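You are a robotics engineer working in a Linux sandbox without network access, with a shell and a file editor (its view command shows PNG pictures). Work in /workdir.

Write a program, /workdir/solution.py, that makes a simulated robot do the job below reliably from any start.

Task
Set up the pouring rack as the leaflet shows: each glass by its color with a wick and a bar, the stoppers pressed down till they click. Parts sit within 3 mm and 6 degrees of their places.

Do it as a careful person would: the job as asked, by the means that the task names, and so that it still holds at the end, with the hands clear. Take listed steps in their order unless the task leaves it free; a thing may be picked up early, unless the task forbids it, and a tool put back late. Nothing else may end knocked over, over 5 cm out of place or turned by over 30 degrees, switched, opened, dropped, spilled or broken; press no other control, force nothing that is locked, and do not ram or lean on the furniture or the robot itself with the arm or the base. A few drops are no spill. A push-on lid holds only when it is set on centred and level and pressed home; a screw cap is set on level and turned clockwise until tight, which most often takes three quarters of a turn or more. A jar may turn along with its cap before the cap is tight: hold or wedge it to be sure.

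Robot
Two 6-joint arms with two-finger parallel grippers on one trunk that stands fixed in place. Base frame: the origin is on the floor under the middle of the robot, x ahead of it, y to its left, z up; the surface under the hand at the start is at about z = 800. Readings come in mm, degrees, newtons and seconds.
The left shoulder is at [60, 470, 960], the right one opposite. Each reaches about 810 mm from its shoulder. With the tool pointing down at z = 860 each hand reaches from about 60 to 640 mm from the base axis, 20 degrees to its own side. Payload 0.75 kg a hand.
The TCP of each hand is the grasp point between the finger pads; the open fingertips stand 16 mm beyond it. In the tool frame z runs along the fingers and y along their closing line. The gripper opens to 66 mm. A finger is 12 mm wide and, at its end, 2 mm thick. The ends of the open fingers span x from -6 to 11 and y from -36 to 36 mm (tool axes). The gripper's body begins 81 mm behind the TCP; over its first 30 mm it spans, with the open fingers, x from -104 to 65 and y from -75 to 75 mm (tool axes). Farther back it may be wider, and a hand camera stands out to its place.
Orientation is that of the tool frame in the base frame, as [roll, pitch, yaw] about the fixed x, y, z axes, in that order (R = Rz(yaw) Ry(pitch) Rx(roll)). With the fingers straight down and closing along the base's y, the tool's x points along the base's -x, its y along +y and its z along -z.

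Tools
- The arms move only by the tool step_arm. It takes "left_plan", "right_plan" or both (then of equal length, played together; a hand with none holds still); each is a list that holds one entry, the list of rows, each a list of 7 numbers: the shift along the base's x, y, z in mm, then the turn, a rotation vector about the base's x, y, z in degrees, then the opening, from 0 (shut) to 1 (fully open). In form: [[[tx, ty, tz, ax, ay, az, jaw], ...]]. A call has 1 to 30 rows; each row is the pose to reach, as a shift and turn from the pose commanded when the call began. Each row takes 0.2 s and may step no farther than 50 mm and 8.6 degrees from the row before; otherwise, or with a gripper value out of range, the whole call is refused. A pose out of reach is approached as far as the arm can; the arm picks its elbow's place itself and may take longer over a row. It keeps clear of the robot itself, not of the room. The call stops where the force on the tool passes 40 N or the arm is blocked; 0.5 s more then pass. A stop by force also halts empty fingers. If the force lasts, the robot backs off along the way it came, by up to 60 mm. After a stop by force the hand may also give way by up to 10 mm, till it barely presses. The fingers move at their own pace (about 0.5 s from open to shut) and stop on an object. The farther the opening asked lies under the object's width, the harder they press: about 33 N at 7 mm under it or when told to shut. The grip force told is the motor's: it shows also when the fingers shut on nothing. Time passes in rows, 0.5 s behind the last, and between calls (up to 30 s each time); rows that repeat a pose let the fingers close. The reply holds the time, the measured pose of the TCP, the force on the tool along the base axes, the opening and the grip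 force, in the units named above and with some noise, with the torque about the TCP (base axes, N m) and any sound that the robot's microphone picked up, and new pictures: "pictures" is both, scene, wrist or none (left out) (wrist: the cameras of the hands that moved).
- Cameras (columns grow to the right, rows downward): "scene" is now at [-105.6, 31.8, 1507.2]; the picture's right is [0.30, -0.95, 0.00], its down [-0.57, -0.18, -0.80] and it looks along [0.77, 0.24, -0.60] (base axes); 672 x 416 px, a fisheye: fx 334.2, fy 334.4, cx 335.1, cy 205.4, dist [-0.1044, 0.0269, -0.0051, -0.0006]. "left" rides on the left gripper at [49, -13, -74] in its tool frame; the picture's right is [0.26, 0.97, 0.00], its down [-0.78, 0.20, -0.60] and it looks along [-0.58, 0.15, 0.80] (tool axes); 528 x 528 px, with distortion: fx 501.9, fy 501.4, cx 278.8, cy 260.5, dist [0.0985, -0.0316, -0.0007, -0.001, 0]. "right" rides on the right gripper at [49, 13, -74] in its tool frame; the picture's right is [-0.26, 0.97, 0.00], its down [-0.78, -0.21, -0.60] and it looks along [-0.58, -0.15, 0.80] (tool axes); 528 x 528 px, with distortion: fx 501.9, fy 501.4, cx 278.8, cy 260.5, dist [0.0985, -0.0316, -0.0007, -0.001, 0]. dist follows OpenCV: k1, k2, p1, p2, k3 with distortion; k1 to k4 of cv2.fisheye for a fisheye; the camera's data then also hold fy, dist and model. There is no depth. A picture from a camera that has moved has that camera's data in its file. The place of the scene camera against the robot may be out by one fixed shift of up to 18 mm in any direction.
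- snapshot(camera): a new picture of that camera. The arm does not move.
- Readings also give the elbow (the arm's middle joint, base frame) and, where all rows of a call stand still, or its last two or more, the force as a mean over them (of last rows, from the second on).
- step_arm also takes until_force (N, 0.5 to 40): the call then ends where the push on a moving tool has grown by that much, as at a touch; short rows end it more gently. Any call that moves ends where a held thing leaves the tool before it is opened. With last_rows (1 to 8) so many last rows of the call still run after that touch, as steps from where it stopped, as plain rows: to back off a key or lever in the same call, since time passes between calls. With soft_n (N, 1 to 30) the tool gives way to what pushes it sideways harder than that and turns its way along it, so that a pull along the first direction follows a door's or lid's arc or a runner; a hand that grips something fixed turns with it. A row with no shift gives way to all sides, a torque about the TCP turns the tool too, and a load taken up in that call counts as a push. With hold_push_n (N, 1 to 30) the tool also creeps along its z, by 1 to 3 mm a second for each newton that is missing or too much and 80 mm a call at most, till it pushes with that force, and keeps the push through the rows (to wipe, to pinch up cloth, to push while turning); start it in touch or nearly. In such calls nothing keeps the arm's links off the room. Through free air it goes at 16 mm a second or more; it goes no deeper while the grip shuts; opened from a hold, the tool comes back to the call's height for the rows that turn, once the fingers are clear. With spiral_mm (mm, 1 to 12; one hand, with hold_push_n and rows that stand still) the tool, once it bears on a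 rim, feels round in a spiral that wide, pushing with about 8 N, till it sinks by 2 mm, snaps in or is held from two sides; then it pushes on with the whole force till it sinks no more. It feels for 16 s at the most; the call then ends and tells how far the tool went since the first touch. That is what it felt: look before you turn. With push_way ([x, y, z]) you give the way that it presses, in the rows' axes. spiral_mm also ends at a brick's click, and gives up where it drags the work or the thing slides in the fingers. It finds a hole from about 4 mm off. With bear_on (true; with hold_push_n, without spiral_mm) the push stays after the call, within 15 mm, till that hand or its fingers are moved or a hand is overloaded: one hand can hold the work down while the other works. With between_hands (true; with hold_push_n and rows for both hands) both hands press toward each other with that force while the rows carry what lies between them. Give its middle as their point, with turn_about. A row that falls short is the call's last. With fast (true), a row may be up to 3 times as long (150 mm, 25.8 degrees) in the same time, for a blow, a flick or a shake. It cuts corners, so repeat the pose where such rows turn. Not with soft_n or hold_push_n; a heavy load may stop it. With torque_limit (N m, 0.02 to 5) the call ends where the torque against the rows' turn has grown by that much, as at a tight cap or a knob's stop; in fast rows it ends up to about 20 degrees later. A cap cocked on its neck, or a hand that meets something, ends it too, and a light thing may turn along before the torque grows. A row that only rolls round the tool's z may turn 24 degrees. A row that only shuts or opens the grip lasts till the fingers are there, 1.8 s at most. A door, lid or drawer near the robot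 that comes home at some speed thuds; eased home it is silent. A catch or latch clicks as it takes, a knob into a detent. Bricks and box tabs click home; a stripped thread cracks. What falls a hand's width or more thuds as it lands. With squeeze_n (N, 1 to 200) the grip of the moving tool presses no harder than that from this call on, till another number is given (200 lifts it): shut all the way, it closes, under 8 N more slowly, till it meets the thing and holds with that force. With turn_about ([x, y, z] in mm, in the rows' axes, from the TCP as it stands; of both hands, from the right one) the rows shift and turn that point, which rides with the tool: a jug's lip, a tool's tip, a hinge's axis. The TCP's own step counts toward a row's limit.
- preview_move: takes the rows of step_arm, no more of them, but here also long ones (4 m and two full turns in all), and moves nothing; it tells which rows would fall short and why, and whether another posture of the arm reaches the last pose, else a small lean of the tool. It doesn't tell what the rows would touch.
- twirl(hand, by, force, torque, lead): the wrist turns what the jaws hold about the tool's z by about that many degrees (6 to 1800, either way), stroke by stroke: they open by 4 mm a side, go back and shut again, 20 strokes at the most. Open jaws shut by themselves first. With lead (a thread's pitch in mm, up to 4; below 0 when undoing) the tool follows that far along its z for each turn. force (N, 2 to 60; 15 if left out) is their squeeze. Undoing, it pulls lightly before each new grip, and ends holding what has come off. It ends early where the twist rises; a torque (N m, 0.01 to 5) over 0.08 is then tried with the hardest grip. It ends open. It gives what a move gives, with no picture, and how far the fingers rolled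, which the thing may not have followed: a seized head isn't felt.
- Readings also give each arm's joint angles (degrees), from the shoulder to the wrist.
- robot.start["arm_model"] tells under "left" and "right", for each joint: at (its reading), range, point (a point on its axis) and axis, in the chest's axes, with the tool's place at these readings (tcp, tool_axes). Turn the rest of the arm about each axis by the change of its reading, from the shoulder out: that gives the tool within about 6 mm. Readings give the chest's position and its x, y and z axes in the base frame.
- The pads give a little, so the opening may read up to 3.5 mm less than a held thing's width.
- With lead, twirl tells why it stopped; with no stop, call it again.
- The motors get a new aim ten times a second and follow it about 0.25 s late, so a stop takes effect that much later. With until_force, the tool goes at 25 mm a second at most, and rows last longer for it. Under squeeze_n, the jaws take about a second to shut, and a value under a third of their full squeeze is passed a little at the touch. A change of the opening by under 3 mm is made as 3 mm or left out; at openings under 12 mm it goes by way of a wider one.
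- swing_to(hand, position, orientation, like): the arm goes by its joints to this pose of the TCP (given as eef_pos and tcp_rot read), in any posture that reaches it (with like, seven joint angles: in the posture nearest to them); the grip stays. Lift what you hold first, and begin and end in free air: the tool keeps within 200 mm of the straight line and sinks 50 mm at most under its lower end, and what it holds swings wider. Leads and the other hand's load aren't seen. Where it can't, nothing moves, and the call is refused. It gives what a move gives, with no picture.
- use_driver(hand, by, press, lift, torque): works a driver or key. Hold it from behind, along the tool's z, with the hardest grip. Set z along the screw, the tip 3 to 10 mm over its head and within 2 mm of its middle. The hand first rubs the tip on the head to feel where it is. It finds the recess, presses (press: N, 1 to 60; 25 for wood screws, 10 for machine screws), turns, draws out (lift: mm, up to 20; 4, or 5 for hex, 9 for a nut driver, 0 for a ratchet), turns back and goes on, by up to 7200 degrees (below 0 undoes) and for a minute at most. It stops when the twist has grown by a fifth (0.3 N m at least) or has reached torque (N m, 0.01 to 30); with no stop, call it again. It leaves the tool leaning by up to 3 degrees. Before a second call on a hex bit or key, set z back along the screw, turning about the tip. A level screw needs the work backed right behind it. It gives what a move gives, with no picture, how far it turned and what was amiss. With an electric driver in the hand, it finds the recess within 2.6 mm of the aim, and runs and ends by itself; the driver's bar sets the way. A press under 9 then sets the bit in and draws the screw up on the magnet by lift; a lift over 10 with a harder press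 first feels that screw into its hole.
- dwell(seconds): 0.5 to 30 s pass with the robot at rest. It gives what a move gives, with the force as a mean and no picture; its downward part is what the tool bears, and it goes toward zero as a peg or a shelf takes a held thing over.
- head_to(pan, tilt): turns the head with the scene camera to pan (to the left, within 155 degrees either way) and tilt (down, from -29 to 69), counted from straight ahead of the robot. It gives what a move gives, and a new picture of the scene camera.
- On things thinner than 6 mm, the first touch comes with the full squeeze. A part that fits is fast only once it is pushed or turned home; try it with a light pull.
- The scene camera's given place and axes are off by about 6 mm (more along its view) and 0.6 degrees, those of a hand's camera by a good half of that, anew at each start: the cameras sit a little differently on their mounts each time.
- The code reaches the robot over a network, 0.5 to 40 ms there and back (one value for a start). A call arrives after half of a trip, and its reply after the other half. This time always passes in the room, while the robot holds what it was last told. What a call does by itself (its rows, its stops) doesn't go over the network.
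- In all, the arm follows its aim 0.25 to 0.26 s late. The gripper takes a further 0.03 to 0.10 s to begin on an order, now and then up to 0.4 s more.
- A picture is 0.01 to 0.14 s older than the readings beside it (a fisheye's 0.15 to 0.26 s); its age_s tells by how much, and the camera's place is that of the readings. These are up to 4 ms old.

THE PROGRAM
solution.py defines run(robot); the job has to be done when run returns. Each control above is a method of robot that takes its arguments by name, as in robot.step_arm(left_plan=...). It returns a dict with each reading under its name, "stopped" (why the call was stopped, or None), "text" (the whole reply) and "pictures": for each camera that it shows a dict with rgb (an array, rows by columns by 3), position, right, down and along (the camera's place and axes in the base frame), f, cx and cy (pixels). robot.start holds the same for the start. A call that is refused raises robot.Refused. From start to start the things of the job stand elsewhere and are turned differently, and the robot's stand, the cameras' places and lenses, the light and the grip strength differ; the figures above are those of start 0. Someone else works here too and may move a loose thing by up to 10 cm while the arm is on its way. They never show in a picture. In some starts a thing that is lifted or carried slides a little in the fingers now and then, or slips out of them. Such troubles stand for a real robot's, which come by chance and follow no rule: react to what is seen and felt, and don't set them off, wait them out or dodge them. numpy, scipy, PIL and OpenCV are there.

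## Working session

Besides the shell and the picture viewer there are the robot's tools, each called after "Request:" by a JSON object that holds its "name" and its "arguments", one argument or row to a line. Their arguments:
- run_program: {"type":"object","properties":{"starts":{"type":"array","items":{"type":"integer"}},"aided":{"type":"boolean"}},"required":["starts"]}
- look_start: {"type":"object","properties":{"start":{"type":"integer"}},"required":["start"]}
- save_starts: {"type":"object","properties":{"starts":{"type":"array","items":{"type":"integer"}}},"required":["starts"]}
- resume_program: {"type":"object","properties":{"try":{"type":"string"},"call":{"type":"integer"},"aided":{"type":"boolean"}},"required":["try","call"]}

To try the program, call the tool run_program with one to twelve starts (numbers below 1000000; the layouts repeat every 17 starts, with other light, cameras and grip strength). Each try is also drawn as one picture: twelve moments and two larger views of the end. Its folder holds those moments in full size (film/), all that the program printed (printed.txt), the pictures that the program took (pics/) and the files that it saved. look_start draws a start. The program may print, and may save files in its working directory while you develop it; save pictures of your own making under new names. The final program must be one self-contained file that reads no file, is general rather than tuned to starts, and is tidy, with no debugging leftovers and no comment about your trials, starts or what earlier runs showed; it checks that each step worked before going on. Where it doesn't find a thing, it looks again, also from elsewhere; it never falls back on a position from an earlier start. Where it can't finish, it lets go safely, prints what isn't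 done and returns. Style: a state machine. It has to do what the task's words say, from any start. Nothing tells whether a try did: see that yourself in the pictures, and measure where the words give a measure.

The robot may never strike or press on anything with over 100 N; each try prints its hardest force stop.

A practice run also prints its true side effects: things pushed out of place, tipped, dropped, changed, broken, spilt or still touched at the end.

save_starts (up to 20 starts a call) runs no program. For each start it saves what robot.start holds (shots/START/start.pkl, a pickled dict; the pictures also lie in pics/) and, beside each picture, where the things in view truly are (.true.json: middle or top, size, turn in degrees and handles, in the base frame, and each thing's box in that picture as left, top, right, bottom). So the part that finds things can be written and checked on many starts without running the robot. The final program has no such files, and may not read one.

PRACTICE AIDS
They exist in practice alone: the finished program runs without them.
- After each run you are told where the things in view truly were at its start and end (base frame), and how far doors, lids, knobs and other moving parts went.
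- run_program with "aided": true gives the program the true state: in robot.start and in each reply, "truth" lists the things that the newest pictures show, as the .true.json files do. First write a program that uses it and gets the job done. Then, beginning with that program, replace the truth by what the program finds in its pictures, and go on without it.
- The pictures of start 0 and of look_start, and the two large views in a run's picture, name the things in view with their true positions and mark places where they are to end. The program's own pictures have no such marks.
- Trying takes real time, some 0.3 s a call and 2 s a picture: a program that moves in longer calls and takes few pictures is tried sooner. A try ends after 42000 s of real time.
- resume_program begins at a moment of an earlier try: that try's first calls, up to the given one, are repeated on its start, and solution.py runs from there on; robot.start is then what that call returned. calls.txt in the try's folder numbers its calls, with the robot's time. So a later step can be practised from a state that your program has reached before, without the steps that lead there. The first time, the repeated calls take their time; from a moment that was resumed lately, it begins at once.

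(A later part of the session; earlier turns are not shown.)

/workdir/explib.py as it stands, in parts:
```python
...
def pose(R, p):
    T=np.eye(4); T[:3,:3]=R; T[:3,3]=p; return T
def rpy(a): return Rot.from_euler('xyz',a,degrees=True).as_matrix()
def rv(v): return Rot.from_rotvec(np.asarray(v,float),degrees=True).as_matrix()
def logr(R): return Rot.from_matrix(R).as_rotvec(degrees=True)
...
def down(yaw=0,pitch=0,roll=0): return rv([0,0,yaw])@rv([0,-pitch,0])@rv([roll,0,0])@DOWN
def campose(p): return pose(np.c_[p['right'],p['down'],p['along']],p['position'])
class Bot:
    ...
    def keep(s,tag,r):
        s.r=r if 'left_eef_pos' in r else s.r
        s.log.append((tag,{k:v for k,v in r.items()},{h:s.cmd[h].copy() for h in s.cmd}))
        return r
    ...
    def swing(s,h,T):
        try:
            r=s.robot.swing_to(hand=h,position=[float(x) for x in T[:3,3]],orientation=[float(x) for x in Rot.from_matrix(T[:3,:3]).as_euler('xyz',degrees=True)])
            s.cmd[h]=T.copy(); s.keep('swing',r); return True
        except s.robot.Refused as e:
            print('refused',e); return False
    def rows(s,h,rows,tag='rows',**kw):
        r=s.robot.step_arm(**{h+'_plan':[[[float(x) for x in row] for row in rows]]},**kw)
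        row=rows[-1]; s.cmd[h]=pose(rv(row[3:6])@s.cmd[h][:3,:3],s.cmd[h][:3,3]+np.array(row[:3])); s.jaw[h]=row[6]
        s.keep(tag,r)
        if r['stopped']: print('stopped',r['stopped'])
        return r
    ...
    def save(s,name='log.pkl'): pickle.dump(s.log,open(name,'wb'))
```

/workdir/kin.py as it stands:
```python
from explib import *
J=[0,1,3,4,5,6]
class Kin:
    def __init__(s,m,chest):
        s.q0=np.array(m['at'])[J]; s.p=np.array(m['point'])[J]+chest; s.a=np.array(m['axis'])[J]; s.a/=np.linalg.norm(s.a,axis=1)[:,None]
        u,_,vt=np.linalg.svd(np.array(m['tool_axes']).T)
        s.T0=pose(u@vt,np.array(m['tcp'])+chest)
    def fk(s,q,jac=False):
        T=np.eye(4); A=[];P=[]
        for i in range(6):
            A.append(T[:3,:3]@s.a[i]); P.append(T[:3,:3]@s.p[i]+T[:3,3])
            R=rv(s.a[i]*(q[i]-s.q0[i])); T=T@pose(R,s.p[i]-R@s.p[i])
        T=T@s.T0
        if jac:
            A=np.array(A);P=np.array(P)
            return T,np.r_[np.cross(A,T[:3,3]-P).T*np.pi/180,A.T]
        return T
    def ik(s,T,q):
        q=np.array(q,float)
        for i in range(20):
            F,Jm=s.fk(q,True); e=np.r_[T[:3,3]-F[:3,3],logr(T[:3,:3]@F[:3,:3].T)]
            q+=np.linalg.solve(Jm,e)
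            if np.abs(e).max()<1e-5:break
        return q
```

View /workdir/tmp/a.png

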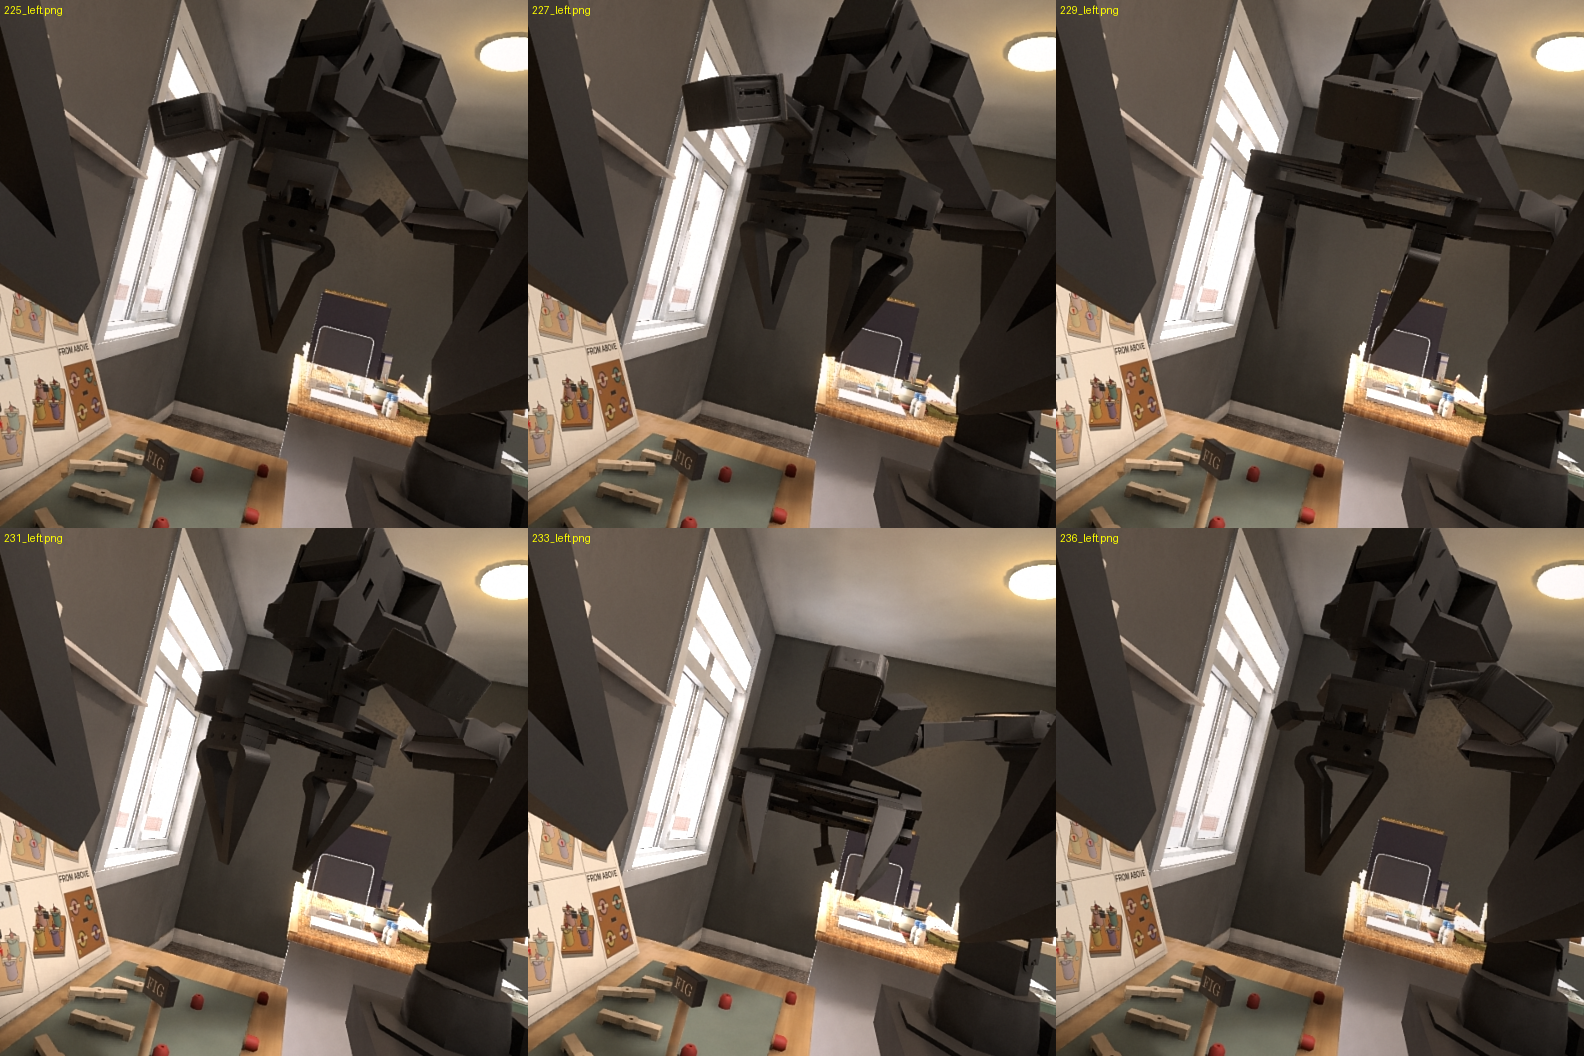

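View /workdir/tmp/b.png

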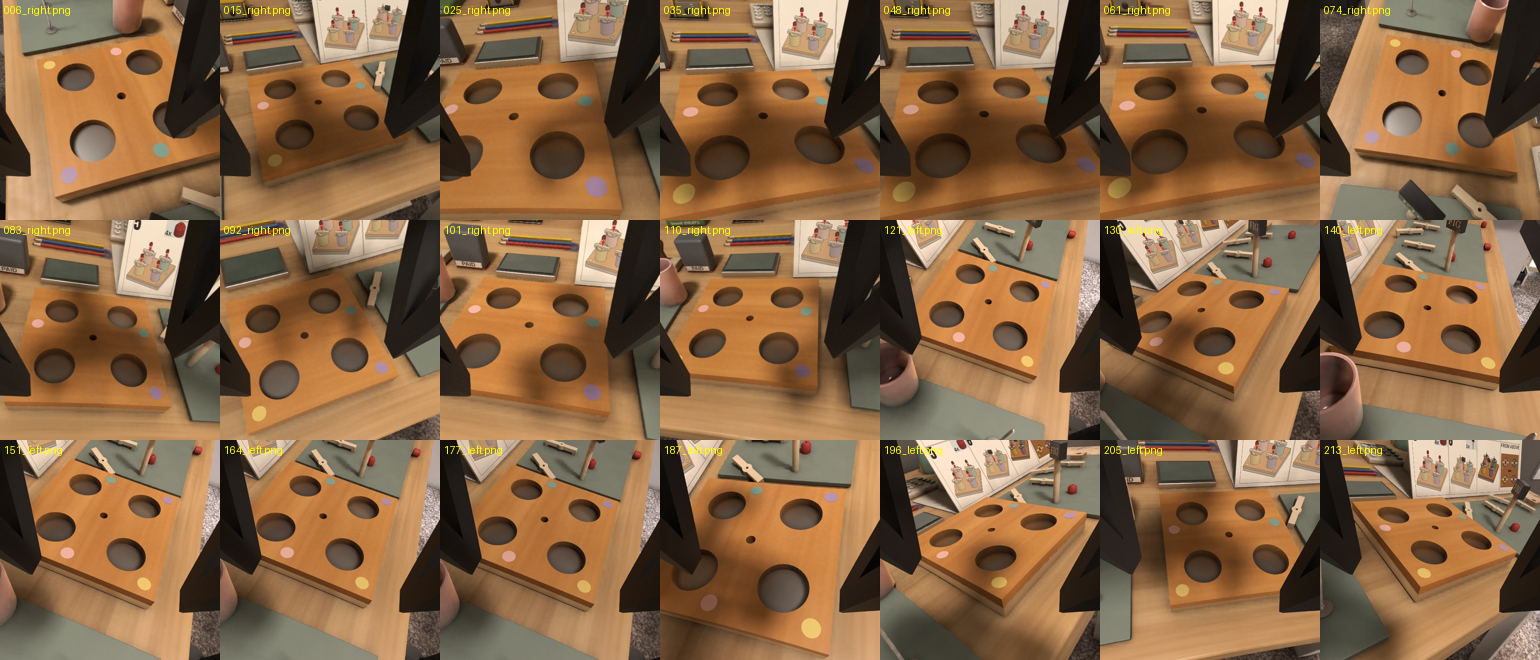

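```bash
cd /workdir; cat > vis.py <<'EOF'
from kin import *
from scipy import ndimage as ndi
from scipy.optimize import least_squares
inv=np.linalg.inv
def xf(T,P): return np.asarray(P)@T[:3,:3].T+T[:3,3]
def twist(x): return pose(rv(x[3:6]),x[:3])
class Cam:
    def __init__(s,p):
        s.rgb=p['rgb']; s.T=campose(p); u,_,vt=np.linalg.svd(s.T[:3,:3]); s.T[:3,:3]=u@vt
        s.f=np.array([p['f'],p['fy']]); s.c=np.array([p['cx'],p['cy']]); s.d=np.array(p['dist']); s.fish=p['model']=='fisheye'
        s.img=cv2.GaussianBlur(s.rgb.astype(np.float32),(0,0),0.8)
    def pix(s,Q):
        Q=np.asarray(Q,float); z=np.maximum(Q[...,2],1e-3); x=Q[...,0]/z;y=Q[...,1]/z; r2=x*x+y*y; d=s.d
        if s.fish:
            r=np.sqrt(r2)+1e-9; t=np.arctan(r); t2=t*t; k=t*(1+t2*(d[0]+t2*(d[1]+t2*(d[2]+t2*d[3]))))/r
            u,v=x*k,y*k
        else:
            r2=np.minimum(r2,1.5); k=1+r2*(d[0]+r2*(d[1]+r2*d[4]))
            u=x*k+2*d[2]*x*y+d[3]*(r2+2*x*x); v=y*k+d[2]*(r2+2*y*y)+2*d[3]*x*y
        return np.stack([u,v],-1)*s.f+s.c
    def proj(s,P,T=None): return s.pix(xf(inv(s.T if T is None else T),P))
    def ray(s,uv):
        K=np.array([[s.f[0],0,s.c[0]],[0,s.f[1],s.c[1]],[0,0,1]]); a=np.asarray(uv,float).reshape(-1,1,2)
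        n=(cv2.fisheye.undistortPoints(a,K,s.d) if s.fish else cv2.undistortPoints(a,K,s.d)).reshape(-1,2)
        r=np.c_[n,np.ones(len(n))]; return (r/np.linalg.norm(r,axis=1)[:,None]).reshape(np.shape(uv)[:-1]+(3,))
    def hit(s,uv,z,T=None):
        T=s.T if T is None else T; r=s.ray(uv)@T[:3,:3].T
        return T[:3,3]+r*((z-T[2,3])/r[...,2])[...,None]
    def sample(s,uv,img=None):
        img=s.img if img is None else img
        uv=np.asarray(uv,np.float32)
        return cv2.remap(img,uv[...,0],uv[...,1],cv2.INTER_LINEAR,borderMode=cv2.BORDER_CONSTANT,borderValue=0)
    def rect(s,c,half,res,T=None):
        g=np.arange(-half,half+1e-6,res); Y,X=np.meshgrid(-g,-g)
        return s.sample(s.proj(np.stack([X+c[0],Y+c[1],0*X+c[2]],-1),T))
def load(run):
    L=pickle.load(open(f'runs/{run}/log.pkl','rb')); return L
EOF
python3 - <<'EOF'
from vis import *
L=load('005_start15')
S=[(t,r,c) for t,r,c in L if t in('cal','lash')]
print(S[0][1].keys())
ims=[]
for k in (0,26,42,46):
    r=S[k][1]; h=list(r['pictures'])[0]; cam=Cam(r['pictures'][h])
    im=cam.rect([430,-30,828],130,.6).astype(np.uint8)
    ims.append(im)
cv2.imwrite('tmp/a.png',np.hstack(ims)[...,::-1])
EOF
```

```text
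dict_keys(['stopped', 'text', 'taken', 'truth', 'pictures'])
```

View /workdir/tmp/a.png

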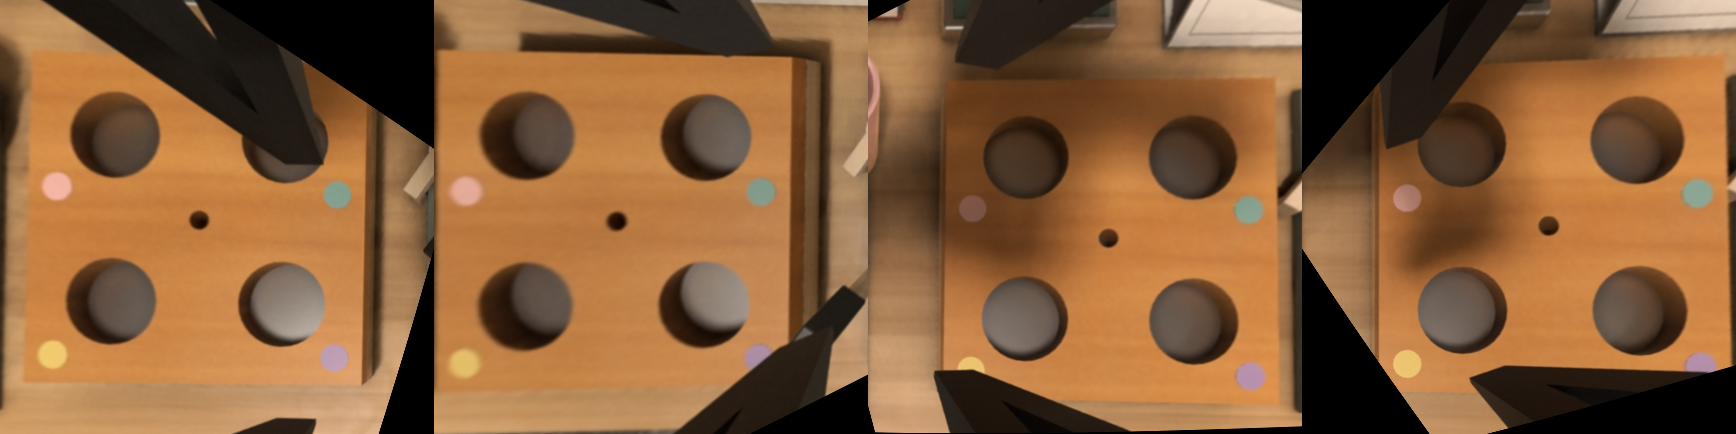

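```bash
cd /workdir; cat > rackfit.py <<'EOF'
from vis import *
def circle(c,r,n):
    a=np.arange(n)*2*np.pi/n; u=np.c_[np.cos(a),np.sin(a),0*a]
    return np.array(c)+r*u,u
G0=np.array([48,24.6,80,-80,16,8,5.5,95.])
def rack_model(g=G0):
    # rack frame = base frame turned so that x is ahead; returns points, outward normals, kind
    P=[];N=[];Kd=[]
    for sx in(1,-1):
        for sy in(1,-1):
            p,n=circle([sx*g[0],sy*g[0],0],g[1],48);P.append(p);N.append(n);Kd+=[0]*48
    for x in(g[3],g[4]):
        for sy in(1,-1):
            p,n=circle([x,sy*g[2],0],g[5],20);P.append(p);N.append(n);Kd+=[1]*20
    p,n=circle([0,0,0],g[6],16);P.append(p);N.append(n);Kd+=[0]*16
    t=np.linspace(-88,88,23)
    for n in([1,0,0],[-1,0,0],[0,1,0],[0,-1,0]):
        n=np.array(n,float);P.append(n*g[7]+t[:,None]*np.cross(n,[0,0,1]));N.append(np.tile(n,(23,1)));Kd+=[2]*23
    return np.vstack(P),np.vstack(N),np.array(Kd)
def search(cam,T,P,N,Kd,w):
    uv=cam.proj(P,T); tg=cam.proj(P+.1*np.cross(N,[0,0,1]),T)-uv; n=np.c_[tg[:,1],-tg[:,0]]; n/=np.linalg.norm(n,axis=1)[:,None]
    n*=np.sign(((cam.proj(P+.1*N,T)-uv)*n).sum(1))[:,None]
    s=np.arange(-w-2,w+2.01,.5); q=uv[:,None]+s[None,:,None]*n[:,None]
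    pr=cam.sample(q); d=pr[:,4:]-pr[:,:-4]; m=(pr[:,4:]+pr[:,:-4]).sum(-1)/6+10
    sc=np.where((Kd==0)[:,None],d[...,0]*1.5,np.linalg.norm(d,axis=-1))
    ss=s[2:-2]; k=np.argmax(sc[:,1:-1]*np.exp(-.5*(ss[1:-1]/w)**2),1)+1; i=np.arange(len(P))
    a,b,c=sc[i,k-1],sc[i,k],sc[i,k+1]
    off=ss[k]+.5*np.clip(.5*(a-c)/np.minimum(a-2*b+c,-1e-6),-1,1)
    ok=(b>6)&(q.min((1,2))>2)&(q.max((1,2))<525)&(pr[...,0].min(1)>12)&(np.where(Kd==0,pr[:,-1,0],pr[...,0].min(1))>55)
    return uv+off[:,None]*n,n,ok
def coarse(cam,c,T=None):
    im=cam.rect(c,140,2.,T); v=im.sum(-1)>0
    f=cv2.GaussianBlur(im[...,0],(0,0),1); gx=cv2.Sobel(f,5,1,0);gy=cv2.Sobel(f,5,0,1); m=np.hypot(gx,gy)+30
    v=cv2.erode(v.astype(np.uint8),np.ones((7,7))); gx*=v/m;gy*=v/m
    P,N,Kd=rack_model();P=P[Kd==0];N=N[Kd==0]; best=(-1,)
    for sc in np.arange(.94,1.2,.025):
        for a in range(-6,7,2):
            R=rv([0,0,a]);p=P@R.T*sc;n=N@R.T
            tx=np.zeros((101,101),np.float32);ty=tx.copy()
            i=np.round(50-p[:,0]/2).astype(int);j=np.round(50-p[:,1]/2).astype(int)
            tx[i,j]=-n[:,1];ty[i,j]=-n[:,0]
            r=cv2.matchTemplate(gx,tx,cv2.TM_CCORR)+cv2.matchTemplate(gy,ty,cv2.TM_CCORR)
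            k=np.unravel_index(r.argmax(),r.shape)
            if r[k]>best[0]: best=(r[k],p+np.array(c)+[(20-k[0])*2,(20-k[1])*2,0])
    return P+c,cam.proj(best[1],T)
def fit(cam,c,g=G0):
    P,uv=coarse(cam,c)
    T0=cam.T
    x=least_squares(lambda x:np.r_[(cam.proj(P,T0@twist(x))-uv).ravel(),x[3:]*3],np.zeros(6)).x
    P,N,Kd=rack_model(g);P=P+c
    for w in(10,7,4,3,2.5):
        e,n,ok=search(cam,T0@twist(x),P,N,Kd,w)
        if w>3.5: ok&=Kd<2
        res=least_squares(lambda x:((cam.proj(P[ok],T0@twist(x))-e[ok])*n[ok]).sum(1)*np.where(Kd[ok]==2,.3,1),x,loss='cauchy',f_scale=w/6); x=res.x
    return T0@twist(x),(e,n,ok),np.median(np.abs(res.fun))
if __name__=='__main__':
    np.set_printoptions(suppress=True,linewidth=200,precision=2)
    L=load('005_start15'); c=np.array([430,-30,828.]); out=[]
    for i,(t,r,cm) in enumerate(L):
        if t in('cal','lash'):
            h=list(r['pictures'])[0]; cam=Cam(r['pictures'][h]); T,E,m=fit(cam,c)
            out.append((i,h,t,T,E,m))
    pickle.dump(out,open('tmp/fit5.pkl','wb'))
    print([(round(float(o[5]),2),int(o[4][2].sum())) for o in out])
    # geometry
    cams=[Cam(L[o[0]][1]['pictures'][o[1]]) for o in out]
    sel=[k for k,o in enumerate(out) if o[2]=='cal' and o[5]<.5][::2]
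    def f(x):
        P,N,Kd=rack_model(np.r_[48,x[:7]]);P=P+c; R=[]
        for j,k in enumerate(sel):
            e,n,ok=out[k][4]; R.append(((cams[k].proj(P[ok],out[k][3]@twist(x[7+6*j:13+6*j]))-e[ok])*n[ok]).sum(1))
        return np.concatenate(R)
    r=least_squares(f,np.r_[G0[1:],np.zeros(6*len(sel))],loss='cauchy',f_scale=.4,max_nfev=12); print(r.x[:7],np.median(np.abs(r.fun)))
EOF
time python3 rackfit.py
```

```text
[(0.29, 345), (0.19, 367), (0.14, 340), (0.24, 353), (0.2, 336), (0.24, 361), (0.21, 330), (0.31, 321), (0.25, 309), (0.22, 352), (0.3, 345), (0.26, 338), (0.28, 339), (0.3, 334), (0.28, 320), (0.26, 335), (0.28, 333), (0.23, 328), (0.25, 330), (0.27, 328), (0.28, 336), (0.27, 326), (0.26, 329), (0.25, 327), (0.25, 350), (0.33, 349), (0.15, 324), (0.21, 362), (0.18, 349), (0.16, 362), (0.28, 299), (0.3, 359), (0.27, 370), (0.35, 306), (0.2, 370), (0.14, 352), (0.28, 328), (0.24, 326), (0.26, 315), (0.42, 280), (0.16, 348), (0.28, 335), (0.28, 360), (0.17, 378), (0.23, 368), (0.33, 349), (0.38, 313), (0.31, 325), (0.22, 356), (0.26, 348), (0.27, 336), (0.32, 333), (0.21, 366), (0.26, 356), (0.24, 362), (0.23, 359), (0.24, 360), (0.24, 363), (0.23, 365), (0.23, 362), (0.28, 354), (0.27, 357), (0.24, 364), (0.23, 364), (0.27, 349), (0.23, 362), (0.33, 338), (0.15, 361), (0.37, 331), (0.23, 328), (0.24, 340), (0.32, 312), (0.2, 371), (0.32, 357), (0.22, 350), (0.22, 349), (0.22, 342), (0.23, 351), (0.27, 354), (0.34, 333), (0.14, 378), (0.32, 305), (0.26, 376), (0.18, 344)]
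[ 24.8   79.13 -79.04  17.1    7.91   5.38  95.02] 0.11696762230004393
real	0m21.231s
user	0m23.266s
sys	0m0.443s
```

```bash
cd /workdir; sed -i 's/G0=np.array(\[48,24.6,80,-80,16,8,5.5,95.\])/G0=np.array([48,24.8,79,-79,17,7.95,5.4,95.])/' rackfit.py; python3 rackfit.py | tail -1; cat > tmp/an1.py <<'EOF'
import sys; sys.path.insert(0,'.')
from rackfit import *
np.set_printoptions(suppress=True,linewidth=200,precision=2)
L=load('005_start15'); out=pickle.load(open('tmp/fit5.pkl','rb')); st=L[0][1]
D={}
for h in('right','left'):
    K=Kin(st['arm_model'][h],np.array([0,0,960.]))
    X=inv(pose(rpy(st[h+'_tcp_rot']),st[h+'_eef_pos']))@campose(st['pictures'][h])
    d=[]
    for i,hh,t,T,E,m in out:
        if hh!=h: continue
        r=L[i-1][1]; cam=Cam(L[i][1]['pictures'][h])
        qr=np.array(r[h+'_joint angles'])[J]
        q=K.ik(cam.T@inv(X),qr); qc=K.ik(L[i][2][h],qr); qt=K.ik(T@inv(X),qr)
        Xi=inv(pose(rpy(r[h+'_tcp_rot']),r[h+'_eef_pos']))@cam.T
        d.append((t,q,qc,T,cam.T,Xi))
        if t=='lash' or len(d)%3==0: print(t,q,'q-qc',q-qc,'qt-q',qt-q,'dtcp',(T@inv(X))[:3,3]-(cam.T@inv(X))[:3,3],logr(T[:3,:3]@cam.T[:3,:3].T))
    print('X',np.mean([x[5][:3,3] for x in d],0),np.std([x[5][:3,3] for x in d],0))
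    D[h]=(K,X,d)
pickle.dump(D,open('tmp/D5.pkl','wb'))
EOF
python3 tmp/an1.py
```

```text
[ 24.81  79.   -78.9   17.17   8.     5.39  95.03] 0.10638379609169818
cal [ 26.47  18.88  83.99  14.15  78.15 -81.72] q-qc [ 0.09  1.96 -0.31 -0.11  0.45  0.42] qt-q [ 0.71  1.34 -1.71 -2.1   1.56  0.23] dtcp [ 1.89 -0.49 -3.19] [-2.31  0.18  1.29]
cal [ 44.28  30.01  61.02   8.21  98.31 -15.44] q-qc [ 0.26  2.05 -0.14 -0.26  0.06  0.65] qt-q [ 0.31  1.46 -1.8  -1.96  1.5  -0.09] dtcp [ 4.19 -1.88 -3.6 ] [-2.18 -0.55  0.61]
cal [54.56 18.47 91.11  1.26 58.63 37.82] q-qc [-0.67  2.01 -0.01  0.69  0.12 -0.45] qt-q [-0.02  0.94 -0.83 -1.73  0.92 -0.67] dtcp [ 4.68 -2.61 -3.84] [-1.86 -0.83  1.22]
cal [ 65.14  39.27  56.54 -10.54  84.41  63.3 ] q-qc [-0.22  0.07  1.8   0.28 -0.22 -0.52] qt-q [-0.    0.57 -0.39 -1.9   0.7  -0.69] dtcp [ 5.47 -3.74 -1.93] [-1.71 -1.3   0.73]
lash [ 65.32  39.4   55.98 -10.69  84.71  63.78] q-qc [-0.04  0.2   1.24  0.13  0.08 -0.04] qt-q [ 0.08  0.61 -0.5  -1.92  0.73 -0.63] dtcp [ 5.01 -3.11 -1.75] [-1.67 -1.35  0.72]
lash [ 65.51  39.64  55.93 -10.67  84.33  63.8 ] q-qc [ 0.15  0.44  1.19  0.15 -0.3  -0.02] qt-q [-0.06  0.62 -0.53 -1.94  0.76 -0.62] dtcp [ 6.2  -3.74 -1.63] [-1.68 -1.37  0.59]
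lash [ 65.49  40.72  56.33 -10.78  83.79  63.97] q-qc [ 0.12  1.52  1.59  0.04 -0.84  0.15] qt-q [-0.    0.68 -0.54 -1.92  0.76 -0.59] dtcp [ 5.68 -3.48 -2.19] [-1.71 -1.33  0.66]
lash [ 65.37  39.92  55.55 -10.7   84.49  63.6 ] q-qc [ 0.01  0.73  0.81  0.12 -0.14 -0.22] qt-q [ 0.02  0.6  -0.55 -1.92  0.78 -0.58] dtcp [ 5.48 -3.36 -1.36] [-1.64 -1.36  0.61]
lash [ 65.38  40.23  55.02 -10.69  85.22  63.48] q-qc [ 0.01  1.03  0.28  0.13  0.59 -0.34] qt-q [ 0.    0.67 -0.57 -1.92  0.8  -0.6 ] dtcp [ 5.63 -3.52 -1.91] [-1.71 -1.33  0.61]
lash [ 65.37  40.29  54.57 -10.64  84.69  63.8 ] q-qc [ 0.    1.1  -0.17  0.18  0.05 -0.02] qt-q [ 0.01  0.6  -0.52 -1.93  0.74 -0.62] dtcp [ 5.58 -3.41 -1.59] [-1.65 -1.37  0.63]
lash [ 65.39  40.3   55.45 -10.44  84.27  64.05] q-qc [ 0.02  1.11  0.71  0.38 -0.37  0.23] qt-q [-0.    0.6  -0.47 -1.86  0.73 -0.61] dtcp [ 5.43 -3.53 -1.86] [-1.65 -1.29  0.64]
lash [ 65.4   40.21  55.74 -10.86  84.22  64.05] q-qc [ 0.03  1.01  1.   -0.04 -0.41  0.24] qt-q [-0.01  0.68 -0.63 -1.99  0.8  -0.62] dtcp [ 6.03 -3.43 -1.66] [-1.71 -1.41  0.64]
lash [ 65.41  40.26  56.02 -10.75  84.59  64.06] q-qc [ 0.04  1.07  1.28  0.07 -0.04  0.24] qt-q [-0.01  0.61 -0.5  -1.92  0.75 -0.61] dtcp [ 5.71 -3.58 -1.66] [-1.67 -1.34  0.64]
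lash [ 65.4   40.33  55.9  -10.61  83.96  64.02] q-qc [ 0.03  1.13  1.15  0.21 -0.67  0.2 ] qt-q [ 0.    0.54 -0.38 -1.93  0.69 -0.58] dtcp [ 5.55 -3.76 -1.69] [-1.67 -1.36  0.65]
lash [ 65.39  40.29  55.92 -10.7   84.02  64.41] q-qc [ 0.02  1.09  1.18  0.12 -0.61  0.59] qt-q [ 0.01  0.57 -0.44 -1.94  0.73 -0.58] dtcp [ 5.53 -3.66 -1.62] [-1.68 -1.37  0.64]
lash [ 65.42  40.27  55.95 -10.62  84.18  63.13] q-qc [ 0.05  1.07  1.21  0.2  -0.46 -0.68] qt-q [-0.03  0.59 -0.53 -1.91  0.79 -0.69] dtcp [ 5.82 -3.67 -1.45] [-1.68 -1.33  0.7 ]
cal [ 25.33  36.61  55.58  16.46  95.16 -81.38] q-qc [-0.19  0.76 -0.31 -0.56  0.63  0.56] qt-q [ 0.74  1.78 -2.77 -2.07  2.17  0.46] dtcp [ 1.59  0.07 -3.36] [-2.44  0.2   0.94]
cal [ 46.69   1.61 106.25   5.08  62.21 -20.36] q-qc [ 0.53  1.7  -0.64 -0.27  0.74  0.7 ] qt-q [ 0.15  1.4  -1.35 -1.82  1.2  -0.47] dtcp [ 5.12 -1.05 -3.07] [-2.1  -0.46  1.25]
cal [ 56.45  38.15  42.17   8.91 100.71  63.93] q-qc [ 0.14  1.58  1.22 -0.4  -0.48 -0.52] qt-q [ 0.17  0.62 -0.39 -1.96  0.67 -0.5 ] dtcp [ 3.91 -3.45 -4.54] [-1.76 -1.16  0.43]
cal [ 55.23  -5.73 116.7   -7.79  55.94 -10.55] q-qc [ 0.63  1.46 -0.37 -0.15  0.46  0.67] qt-q [-0.11  1.41 -1.21 -1.8   1.06 -0.71] dtcp [ 6.83 -0.99 -1.96] [-2.17 -0.79  1.07]
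cal [ 51.28  33.02  59.56  -3.84  93.65 -13.7 ] q-qc [-0.12  1.85 -0.04  0.24  0.18 -0.39] qt-q [ 0.13  1.52 -2.04 -1.82  1.75 -0.56] dtcp [ 5.03 -1.93 -2.02] [-2.09 -0.58  0.62]
cal [ 42.44  44.94  34.76   1.73 115.18 -35.3 ] q-qc [ 0.06  0.02  1.99  0.2  -0.6   0.59] qt-q [ 0.39  2.63 -4.26 -1.9   2.86 -0.11] dtcp [ 3.02 -0.66 -2.42] [-2.18 -0.34  0.17]
X [ 48.47  13.62 -73.64] [0.62 0.32 0.18]
cal [ 41.16  24.89  66.92   7.52  91.74 -45.89] q-qc [ 0.13 -0.02  1.77  0.22 -0.66  0.87] qt-q [ 0.59  1.49 -1.12 -2.73  0.9   1.18] dtcp [ 4.29  2.4  -7.45] [ 3.03 -0.82  0.38]
cal [63.72 50.28 32.08 -0.91 99.37 41.74] q-qc [-0.11  1.58 -0.91  0.25  0.84 -0.6 ] qt-q [ 0.08  1.78 -2.25 -2.57  2.03  0.59] dtcp [ 6.53  4.8  -5.41] [ 2.51 -1.61  0.94]
cal [ 46.35  21.31  82.55   9.62  70.34 -41.74] q-qc [ 0.3   1.79  0.03 -0.29 -0.    0.24] qt-q [ 0.46  1.65 -1.41 -2.75  1.21  1.05] dtcp [ 4.62  2.3  -7.75] [ 2.89 -0.75 -0.26]
cal [ 42.46  25.79  70.27   9.63  87.02 -43.44] q-qc [ 0.06  0.45  1.02  0.18 -0.29 -0.21] qt-q [ 0.6   1.62 -1.4  -2.76  1.09  1.05] dtcp [ 4.32  2.2  -7.51] [ 3.04 -0.83 -0.01]
lash [ 42.27  25.92  70.02   9.44  87.31 -43.24] q-qc [-0.13  0.58  0.78 -0.02  0.   -0.01] qt-q [ 0.67  1.66 -1.48 -2.81  1.21  1.19] dtcp [ 3.93  1.98 -7.41] [ 3.15 -0.79  0.04]
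lash [ 42.56  26.22  69.21   9.55  87.81 -43.03] q-qc [ 0.16  0.88 -0.04  0.09  0.5   0.2 ] qt-q [ 0.45  1.52 -1.33 -2.81  1.24  1.15] dtcp [ 4.77  3.7  -7.05] [ 3.17 -0.79  0.24]
lash [ 42.53  27.45  68.74   9.51  87.54 -43.05] q-qc [ 0.14  2.12 -0.5   0.06  0.24  0.19] qt-q [ 0.6   1.64 -1.38 -2.8   1.22  1.18] dtcp [ 3.92  2.72 -7.89] [ 3.21 -0.74  0.08]
lash [ 42.44  26.19  69.     9.38  87.44 -43.15] q-qc [ 0.04  0.85 -0.24 -0.08  0.13  0.09] qt-q [ 0.61  1.54 -1.32 -2.82  1.14  1.2 ] dtcp [ 4.07  2.59 -7.33] [ 3.13 -0.83  0.16]
lash [ 42.34  26.34  70.13   9.29  87.29 -43.17] q-qc [-0.06  1.01  0.89 -0.17 -0.02  0.06] qt-q [ 0.61  1.55 -1.22 -2.83  1.17  1.19] dtcp [ 3.7   3.06 -7.8 ] [ 3.24 -0.74  0.08]
lash [ 42.36  26.3   69.75   9.36  87.23 -43.15] q-qc [-0.04  0.97  0.5  -0.1  -0.07  0.08] qt-q [ 0.58  1.6  -1.44 -2.8   1.17  1.16] dtcp [ 4.43  2.5  -7.1 ] [ 3.09 -0.84  0.11]
lash [ 42.38  26.28  69.95   9.57  87.37 -42.99] q-qc [-0.02  0.94  0.7   0.12  0.07  0.24] qt-q [ 0.57  1.61 -1.4  -2.73  1.2   1.16] dtcp [ 4.09  2.52 -7.34] [ 3.1  -0.73  0.1 ]
lash [ 42.35  26.3   69.58   9.2   87.58 -43.03] q-qc [-0.05  0.97  0.33 -0.26  0.28  0.2 ] qt-q [ 0.59  1.56 -1.33 -2.84  1.18  1.19] dtcp [ 4.11  2.82 -7.32] [ 3.18 -0.81  0.12]
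lash [ 42.41  26.3   69.54   9.42  87.31 -43.  ] q-qc [ 0.01  0.97  0.3  -0.04  0.01  0.23] qt-q [ 0.57  1.58 -1.36 -2.8   1.23  1.16] dtcp [ 4.1   2.91 -7.35] [ 3.17 -0.76  0.11]
lash [ 42.41  26.27  69.63   9.49  86.8  -43.04] q-qc [ 0.02  0.93  0.39  0.03 -0.51  0.19] qt-q [ 0.57  1.65 -1.52 -2.8   1.24  1.17] dtcp [ 4.52  2.42 -7.24] [ 3.11 -0.8   0.12]
lash [ 42.42  26.32  69.56   9.5   87.04 -42.95] q-qc [ 0.02  0.99  0.32  0.04 -0.27  0.28] qt-q [ 0.58  1.57 -1.36 -2.81  1.18  1.16] dtcp [ 4.18  2.78 -7.41] [ 3.14 -0.79  0.11]
lash [ 42.43  26.27  69.72   9.42  87.31 -43.21] q-qc [ 0.03  0.94  0.48 -0.04 -0.    0.02] qt-q [ 0.57  1.63 -1.47 -2.8   1.25  1.16] dtcp [ 4.41  2.68 -7.28] [ 3.15 -0.79  0.11]
cal [ 55.48  35.    60.38  -5.27  84.12 -33.34] q-qc [ 0.5   0.85  0.29  0.36  0.18 -0.12] qt-q [ 0.27  1.67 -1.73 -2.6   1.41  0.7 ] dtcp [ 6.32  2.39 -5.14] [ 2.51 -1.44  0.34]
cal [ 60.83  48.41  32.35  -1.31 104.31  13.45] q-qc [0.33 0.66 0.71 0.33 0.07 0.5 ] qt-q [ 0.18  2.24 -3.07 -2.75  2.36  0.69] dtcp [ 6.37  3.81 -5.19] [ 2.65 -1.69  1.07]
cal [ 74.05  41.79  48.23 -16.11  87.33  58.08] q-qc [ 0.09  0.58 -0.12  0.49  0.34  0.31] qt-q [-0.18  1.   -0.88 -2.36  1.15  0.4 ] dtcp [ 8.86  4.04 -2.64] [ 1.71 -1.95  0.9 ]
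cal [ 69.73  21.9   84.38 -15.78  69.72  30.86] q-qc [-0.02  1.86 -0.24  0.35  0.46  0.32] qt-q [-0.28  1.07 -0.72 -2.32  0.87  0.37] dtcp [ 9.44  3.06 -3.  ] [ 1.8  -1.76  0.23]
cal [ 52.87  -0.07 116.99  14.02  42.07  -3.09] q-qc [ 0.46  1.36 -0.36 -0.57  0.53  0.11] qt-q [ 0.07  1.84 -1.12 -2.36  0.98  0.32] dtcp [ 4.53  1.23 -8.56] [ 2.52 -0.46 -1.05]
cal [ 75.38  39.18  54.31 -12.37  80.27  72.74] q-qc [-0.03  2.5  -0.56 -0.01  0.62 -0.38] qt-q [-0.21  0.87 -0.64 -2.26  1.11  0.19] dtcp [ 8.99  4.24 -3.43] [ 1.79 -1.86  0.52]
X [ 48.82 -13.68 -73.97] [0.47 0.29 0.18]
```

```bash
cd /workdir; cat > tmp/an2.py <<'EOF'
import sys; sys.path.insert(0,'.')
from rackfit import *
np.set_printoptions(suppress=True,linewidth=200,precision=2)
D=pickle.load(open('tmp/D5.pkl','rb'))
def frames(K,q):
    T=np.eye(4); A=[];P=[]
    for i in range(6):
        A.append(T[:3,:3]@K.a[i]); P.append(T[:3,:3]@K.p[i]+T[:3,3])
        R=rv(K.a[i]*(q[i]-K.q0[i])); T=T@pose(R,K.p[i]-R@K.p[i])
    return np.array(A),np.array(P),T@K.T0
def grav(K,q):
    A,P,T=frames(K,q)
    ms=[(1,.8,.3*P[1]+.7*P[2]),(2,.4,.4*P[2]+.6*P[3]),(3,.23,.5*(P[3]+P[4])),(4,.12,.5*(P[4]+P[5])),(5,.6,xf(T,[-15,0,-105]))]
    return np.array([sum(np.dot(A[i],np.cross(c-P[i],[0,0,-9.81e-3*m])) for l,m,c in ms if l>=i) for i in range(6)])
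c=np.array([430,-30,828.])
for h in D:
    K,X0,d=D[h]
    X=X0.copy(); X[:3,3]=[49,13 if h=='right' else -13,-74]
    print(h,X0[:3,3])
    Q=np.array([K.ik(x[4]@inv(X0),x[1]) for x in d]); G=np.array([grav(K,q) for q in Q]); E=np.array([x[1]-x[2] for x in d])
    def res(x,use):
        x=x*use; R=[]
        for q,g,e,dd in zip(Q,G,E,d):
            qq=q+x[0:6]+x[6:12]*g+x[18:24]*(q-Q.mean(0))/57+x[24:30]*np.tanh(-e/.2)+x[36:42]*np.sin(2*np.radians(q))+x[42:48]*np.cos(2*np.radians(q))
            T=twist(x[30:36])@pose(np.eye(3),-c)@K.fk(qq)@X0@twist(x[12:18]); T=pose(np.eye(3),c)@T
            M=T@inv(dd[3])
            R.append(np.r_[xf(M,c)-c,logr(M[:3,:3])*2])
        return np.array(R)
    for name,idx in [('off',[0]),('off+cam',[0,2]),('off+cam+grav',[0,1,2]),('+base',[0,1,2,5]),('+scale',[0,1,2,3]),('+lash',[0,1,2,4]),('scale,base',[0,1,2,3,5]),('scale,base,lash',[0,1,2,3,4,5]),('all',range(8))]:
        use=np.zeros((8,6));use[list(idx)]=1;use=use.ravel(); ii=np.flatnonzero(use)
        def full(y):
            x=np.zeros(48);x[ii]=y;return x
        r=least_squares(lambda y:np.r_[res(full(y),use).ravel(),y*.05],np.zeros(len(ii)),max_nfev=6)
        e=res(full(r.x),use); print(name,'rms',np.sqrt((e**2).mean(0)))
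        if name in('off+cam+grav','scale,base,lash'): print(full(r.x).reshape(8,6)[list(idx)])
EOF
time python3 tmp/an2.py
```

```text
right [ 48.68  13.91 -73.66]
off rms [0.73 1.45 0.87 0.33 0.21 0.19]
off+cam rms [0.33 0.51 0.59 0.25 0.32 0.14]
off+cam+grav rms [0.29 0.33 0.3  0.27 0.17 0.16]
[[ 0.28  1.13 -1.41 -1.92  1.07 -0.49]
 [-0.   -0.05  0.17 -0.53  0.55 -0.73]
 [-0.78  1.25  1.94  0.14 -0.03  0.18]]
+base rms [0.25 0.21 0.2  0.07 0.08 0.13]
+scale rms [0.3  0.24 0.22 0.2  0.14 0.14]
+lash rms [0.24 0.33 0.29 0.27 0.16 0.13]
scale,base rms [0.23 0.2  0.2  0.07 0.08 0.12]
scale,base,lash rms [0.19 0.2  0.2  0.07 0.07 0.1 ]
[[ 0.25  0.52  0.19 -1.83  1.03 -0.47]
 [ 0.   -0.04 -0.11  0.06 -0.02 -0.51]
 [-0.95  0.47  2.17  0.11 -0.02  0.45]
 [-0.08  0.02 -0.13  0.03 -0.17 -0.03]
 [ 0.01 -0.   -0.   -0.03  0.   -0.04]
 [ 2.08  2.49  0.19 -0.15 -0.22  0.27]]
all rms [0.18 0.19 0.19 0.06 0.07 0.1 ]
left [ 49.79 -12.88 -74.05]
off rms [1.27 1.68 1.22 0.25 0.38 0.33]
off+cam rms [0.51 0.59 0.73 0.33 0.27 0.16]
off+cam+grav rms [0.47 0.5  0.31 0.28 0.18 0.18]
[[ 0.37  1.18 -1.25 -2.59  1.18  0.27]
 [ 0.   -0.08  0.18 -0.17  0.55 -2.19]
 [ 0.41  0.18  5.22  0.28  0.54 -0.48]]
+base rms [0.45 0.42 0.26 0.13 0.12 0.15]
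+scale rms [0.45 0.45 0.27 0.25 0.14 0.19]
+lash rms [0.38 0.43 0.27 0.28 0.16 0.16]
scale,base rms [0.42 0.4  0.25 0.13 0.1  0.14]
scale,base,lash rms [0.35 0.33 0.23 0.12 0.09 0.09]
[[ 0.45 -0.97  0.82 -2.65  1.22  0.62]
 [ 0.    0.07 -0.17 -1.45  0.21 -0.03]
 [ 0.06 -2.49  5.8   0.15  0.59 -0.46]
 [ 0.1  -0.57 -0.35 -0.97 -0.34  0.02]
 [ 0.01 -0.02  0.01 -0.06 -0.01 -0.1 ]
 [ 2.65 -3.65 -3.12  0.2   0.23 -0.36]]
all rms [0.33 0.34 0.24 0.12 0.08 0.08]
real	0m20.464s
user	0m22.665s
sys	0m0.048s
```

```bash
cd /workdir
cat > exp.py <<'EOF'
def run(robot):
    b=Bot(robot); rng=np.random.default_rng(1)
    K={h:Kin(robot.start['arm_model'][h],np.array([0,0,960.])) for h in b.cmd}
    def q_of(h): return np.array(b.r[h+'_joint angles'])[J]
    def aim(h,q,tag,hold=0):
        C=b.cmd[h]; T=K[h].fk(q)
        b.rows(h,[list(T[:3,3]-C[:3,3])+list(logr(T[:3,:3]@C[:3,:3].T))+[1]]*(1+hold),tag=tag)
        b.log[-1][1].pop('truth',None); b.log[-1][1]['aim']=q
    b.swing('left',pose(down(),[230,400,1100]))
    h='right'
    b.swing(h,pose(down(70,30),[440,0,960]))
    q0=K[h].ik(b.cmd[h],q_of(h))
    for j,(amp,st) in enumerate([(1,.05),(2.4,.15),(2,.1),(1.4,.1),(1.4,.1),(1.5,.15)]):
        n=int(round(amp/st))
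        for i in list(range(1,n+1))+list(range(n-1,-n-1,-1))+list(range(-n+1,1)):
            q=q0.copy(); q[j]+=i*st; aim(h,q,f'j{j}')
    for k in range(12):
        q=q0+rng.uniform(-4,4,6); aim(h,q,'big')
        for i in range(3): b.keep('dw',robot.dwell(seconds=.5))
    b.save()
EOF
(cat explib.py; tail -n +2 kin.py; cat exp.py) > solution.py
```

```text
(no output)
```

Request:
{"name": "run_program", "arguments": {
  "starts": [15]
}}

```text
start 15: the program crashed; ended at 291 s after 395 calls; force stops 0; side effects: none; picture: runs/006_start15/film.png
truly, at the start (base frame, mm): pouring rack middle [430.0, -30.0, 814.0], turned -90.0 degrees; pink votive glass middle [492.0, 130.0, 841.0], turned -155.0 degrees; votive wick middle [361.0, 388.0, 857.0], turned -90.0 degrees; wick bar middle [482.0, -170.0, 811.0], turned 144.0 degrees; teal votive glass middle [456.0, 389.0, 841.0], turned -90.0 degrees; votive wick middle [362.0, 310.0, 857.0], turned -90.0 degrees; wick bar middle [475.0, -255.0, 814.0], turned 0.0 degrees; yellow votive glass middle [509.0, 239.0, 841.0], turned 6.0 degrees; votive wick middle [363.0, 232.0, 857.0], turned -90.0 degrees; wick bar middle [509.0, -323.0, 814.0], turned -149.0 degrees; purple votive glass middle [430.0, 263.0, 841.0], turned 2.0 degrees; votive wick middle [363.0, 154.0, 857.0], turned -90.0 degrees; wick bar middle [475.0, -375.0, 814.0], turned 0.0 degrees; scent marker middle [409.0, -182.0, 857.0], turned -36.0 degrees; wick stopper middle [402.0, -230.0, 815.0], turned -67.0 degrees; wick stopper middle [317.0, -333.0, 807.0], turned -90.0 degrees
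truly, at the end (base frame, mm): pouring rack middle [430.0, -30.0, 814.0], turned -90.0 degrees; pink votive glass middle [492.0, 130.0, 841.0], turned -155.0 degrees; votive wick middle [361.0, 388.0, 857.0], turned -90.0 degrees; wick bar middle [482.0, -170.0, 811.0], turned 144.0 degrees; teal votive glass middle [456.0, 389.0, 841.0], turned -90.0 degrees; votive wick middle [362.0, 310.0, 857.0], turned -90.0 degrees; wick bar middle [475.0, -255.0, 814.0], turned 0.0 degrees; yellow votive glass middle [509.0, 239.0, 841.0], turned 6.0 degrees; votive wick middle [363.0, 232.0, 857.0], turned -90.0 degrees; wick bar middle [509.0, -323.0, 814.0], turned -149.0 degrees; purple votive glass middle [430.0, 263.0, 841.0], turned 2.0 degrees; votive wick middle [363.0, 154.0, 857.0], turned -90.0 degrees; wick bar middle [475.0, -375.0, 814.0], turned 0.0 degrees; scent marker middle [409.0, -182.0, 857.0], turned -36.0 degrees; open ink pad middle [605.0, 10.0, 807.0], turned -90.0 degrees; self-inking stamp middle [600.0, 120.0, 835.0], turned -90.0 degrees
Traceback (most recent call last):
  File "solution.py", line 93, in run
    q=q0+rng.uniform(-4,4,6); aim(h,q,'big')
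                              ~~~^^^^^^^^^^^
  File "solution.py", line 82, in aim
    b.rows(h,[list(T[:3,3]-C[:3,3])+list(logr(T[:3,:3]@C[:3,:3].T))+[1]]*(1+hold),tag=tag)
    ~~~~~~^^^^^^^^^^^^^^^^^^^^^^^^^^^^^^^^^^^^^^^^^^^^^^^^^^^^^^^^^^^^^^^^^^^^^^^^^^^^^^^^
  File "solution.py", line 29, in rows
    r=s.robot.step_arm(**{h+'_plan':[[[float(x) for x in row] for row in rows]]},**kw)
Refused: row 1 steps farther than a row can; nothing moved
```

```bash
cd /workdir; python3 - <<'EOF'
s=open('exp.py').read()
s=s.replace("rng.uniform(-4,4,6)","rng.uniform(-1.3,1.3,6)").replace("def run(robot):\n    b=Bot(robot); rng","def run(robot):\n    b=Bot(robot)\n    try: go(robot,b)\n    finally: b.save()\ndef go(robot,b):\n    rng")
open('exp.py','w').write(s)
EOF
(cat explib.py; tail -n +2 kin.py; cat exp.py) > solution.py
cat > plot.py <<'EOF'
import numpy as np,cv2
def panel(series,title='',size=(420,320)):
    im=np.full((size[1],size[0],3),255,np.uint8)
    xs=np.concatenate([s[0] for s in series]);ys=np.concatenate([s[1] for s in series])
    x0,x1,y0,y1=xs.min(),xs.max()+1e-9,ys.min(),ys.max()+1e-9
    cols=[(200,0,0),(0,140,0),(0,0,220),(0,160,200),(180,0,180),(90,90,90)]
    for k,(x,y) in enumerate(series):
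        p=np.c_[30+(np.array(x)-x0)/(x1-x0)*(size[0]-40),size[1]-20-(np.array(y)-y0)/(y1-y0)*(size[1]-45)].astype(np.int32)
        cv2.polylines(im,[p],False,cols[k%6],1,cv2.LINE_AA)
        for a in p: cv2.circle(im,tuple(int(v) for v in a),2,cols[k%6],-1)
    cv2.putText(im,f'{title} x[{x0:.2f},{x1:.2f}] y[{y0:.2f},{y1:.2f}]',(4,14),0,.45,(0,0,0),1)
    return im
def grid(ps,cols,out):
    while len(ps)%cols: ps.append(ps[0]*0)
    cv2.imwrite(out,np.vstack([np.hstack(ps[i:i+cols]) for i in range(0,len(ps),cols)]))
EOF
```

```text
(no output)
```

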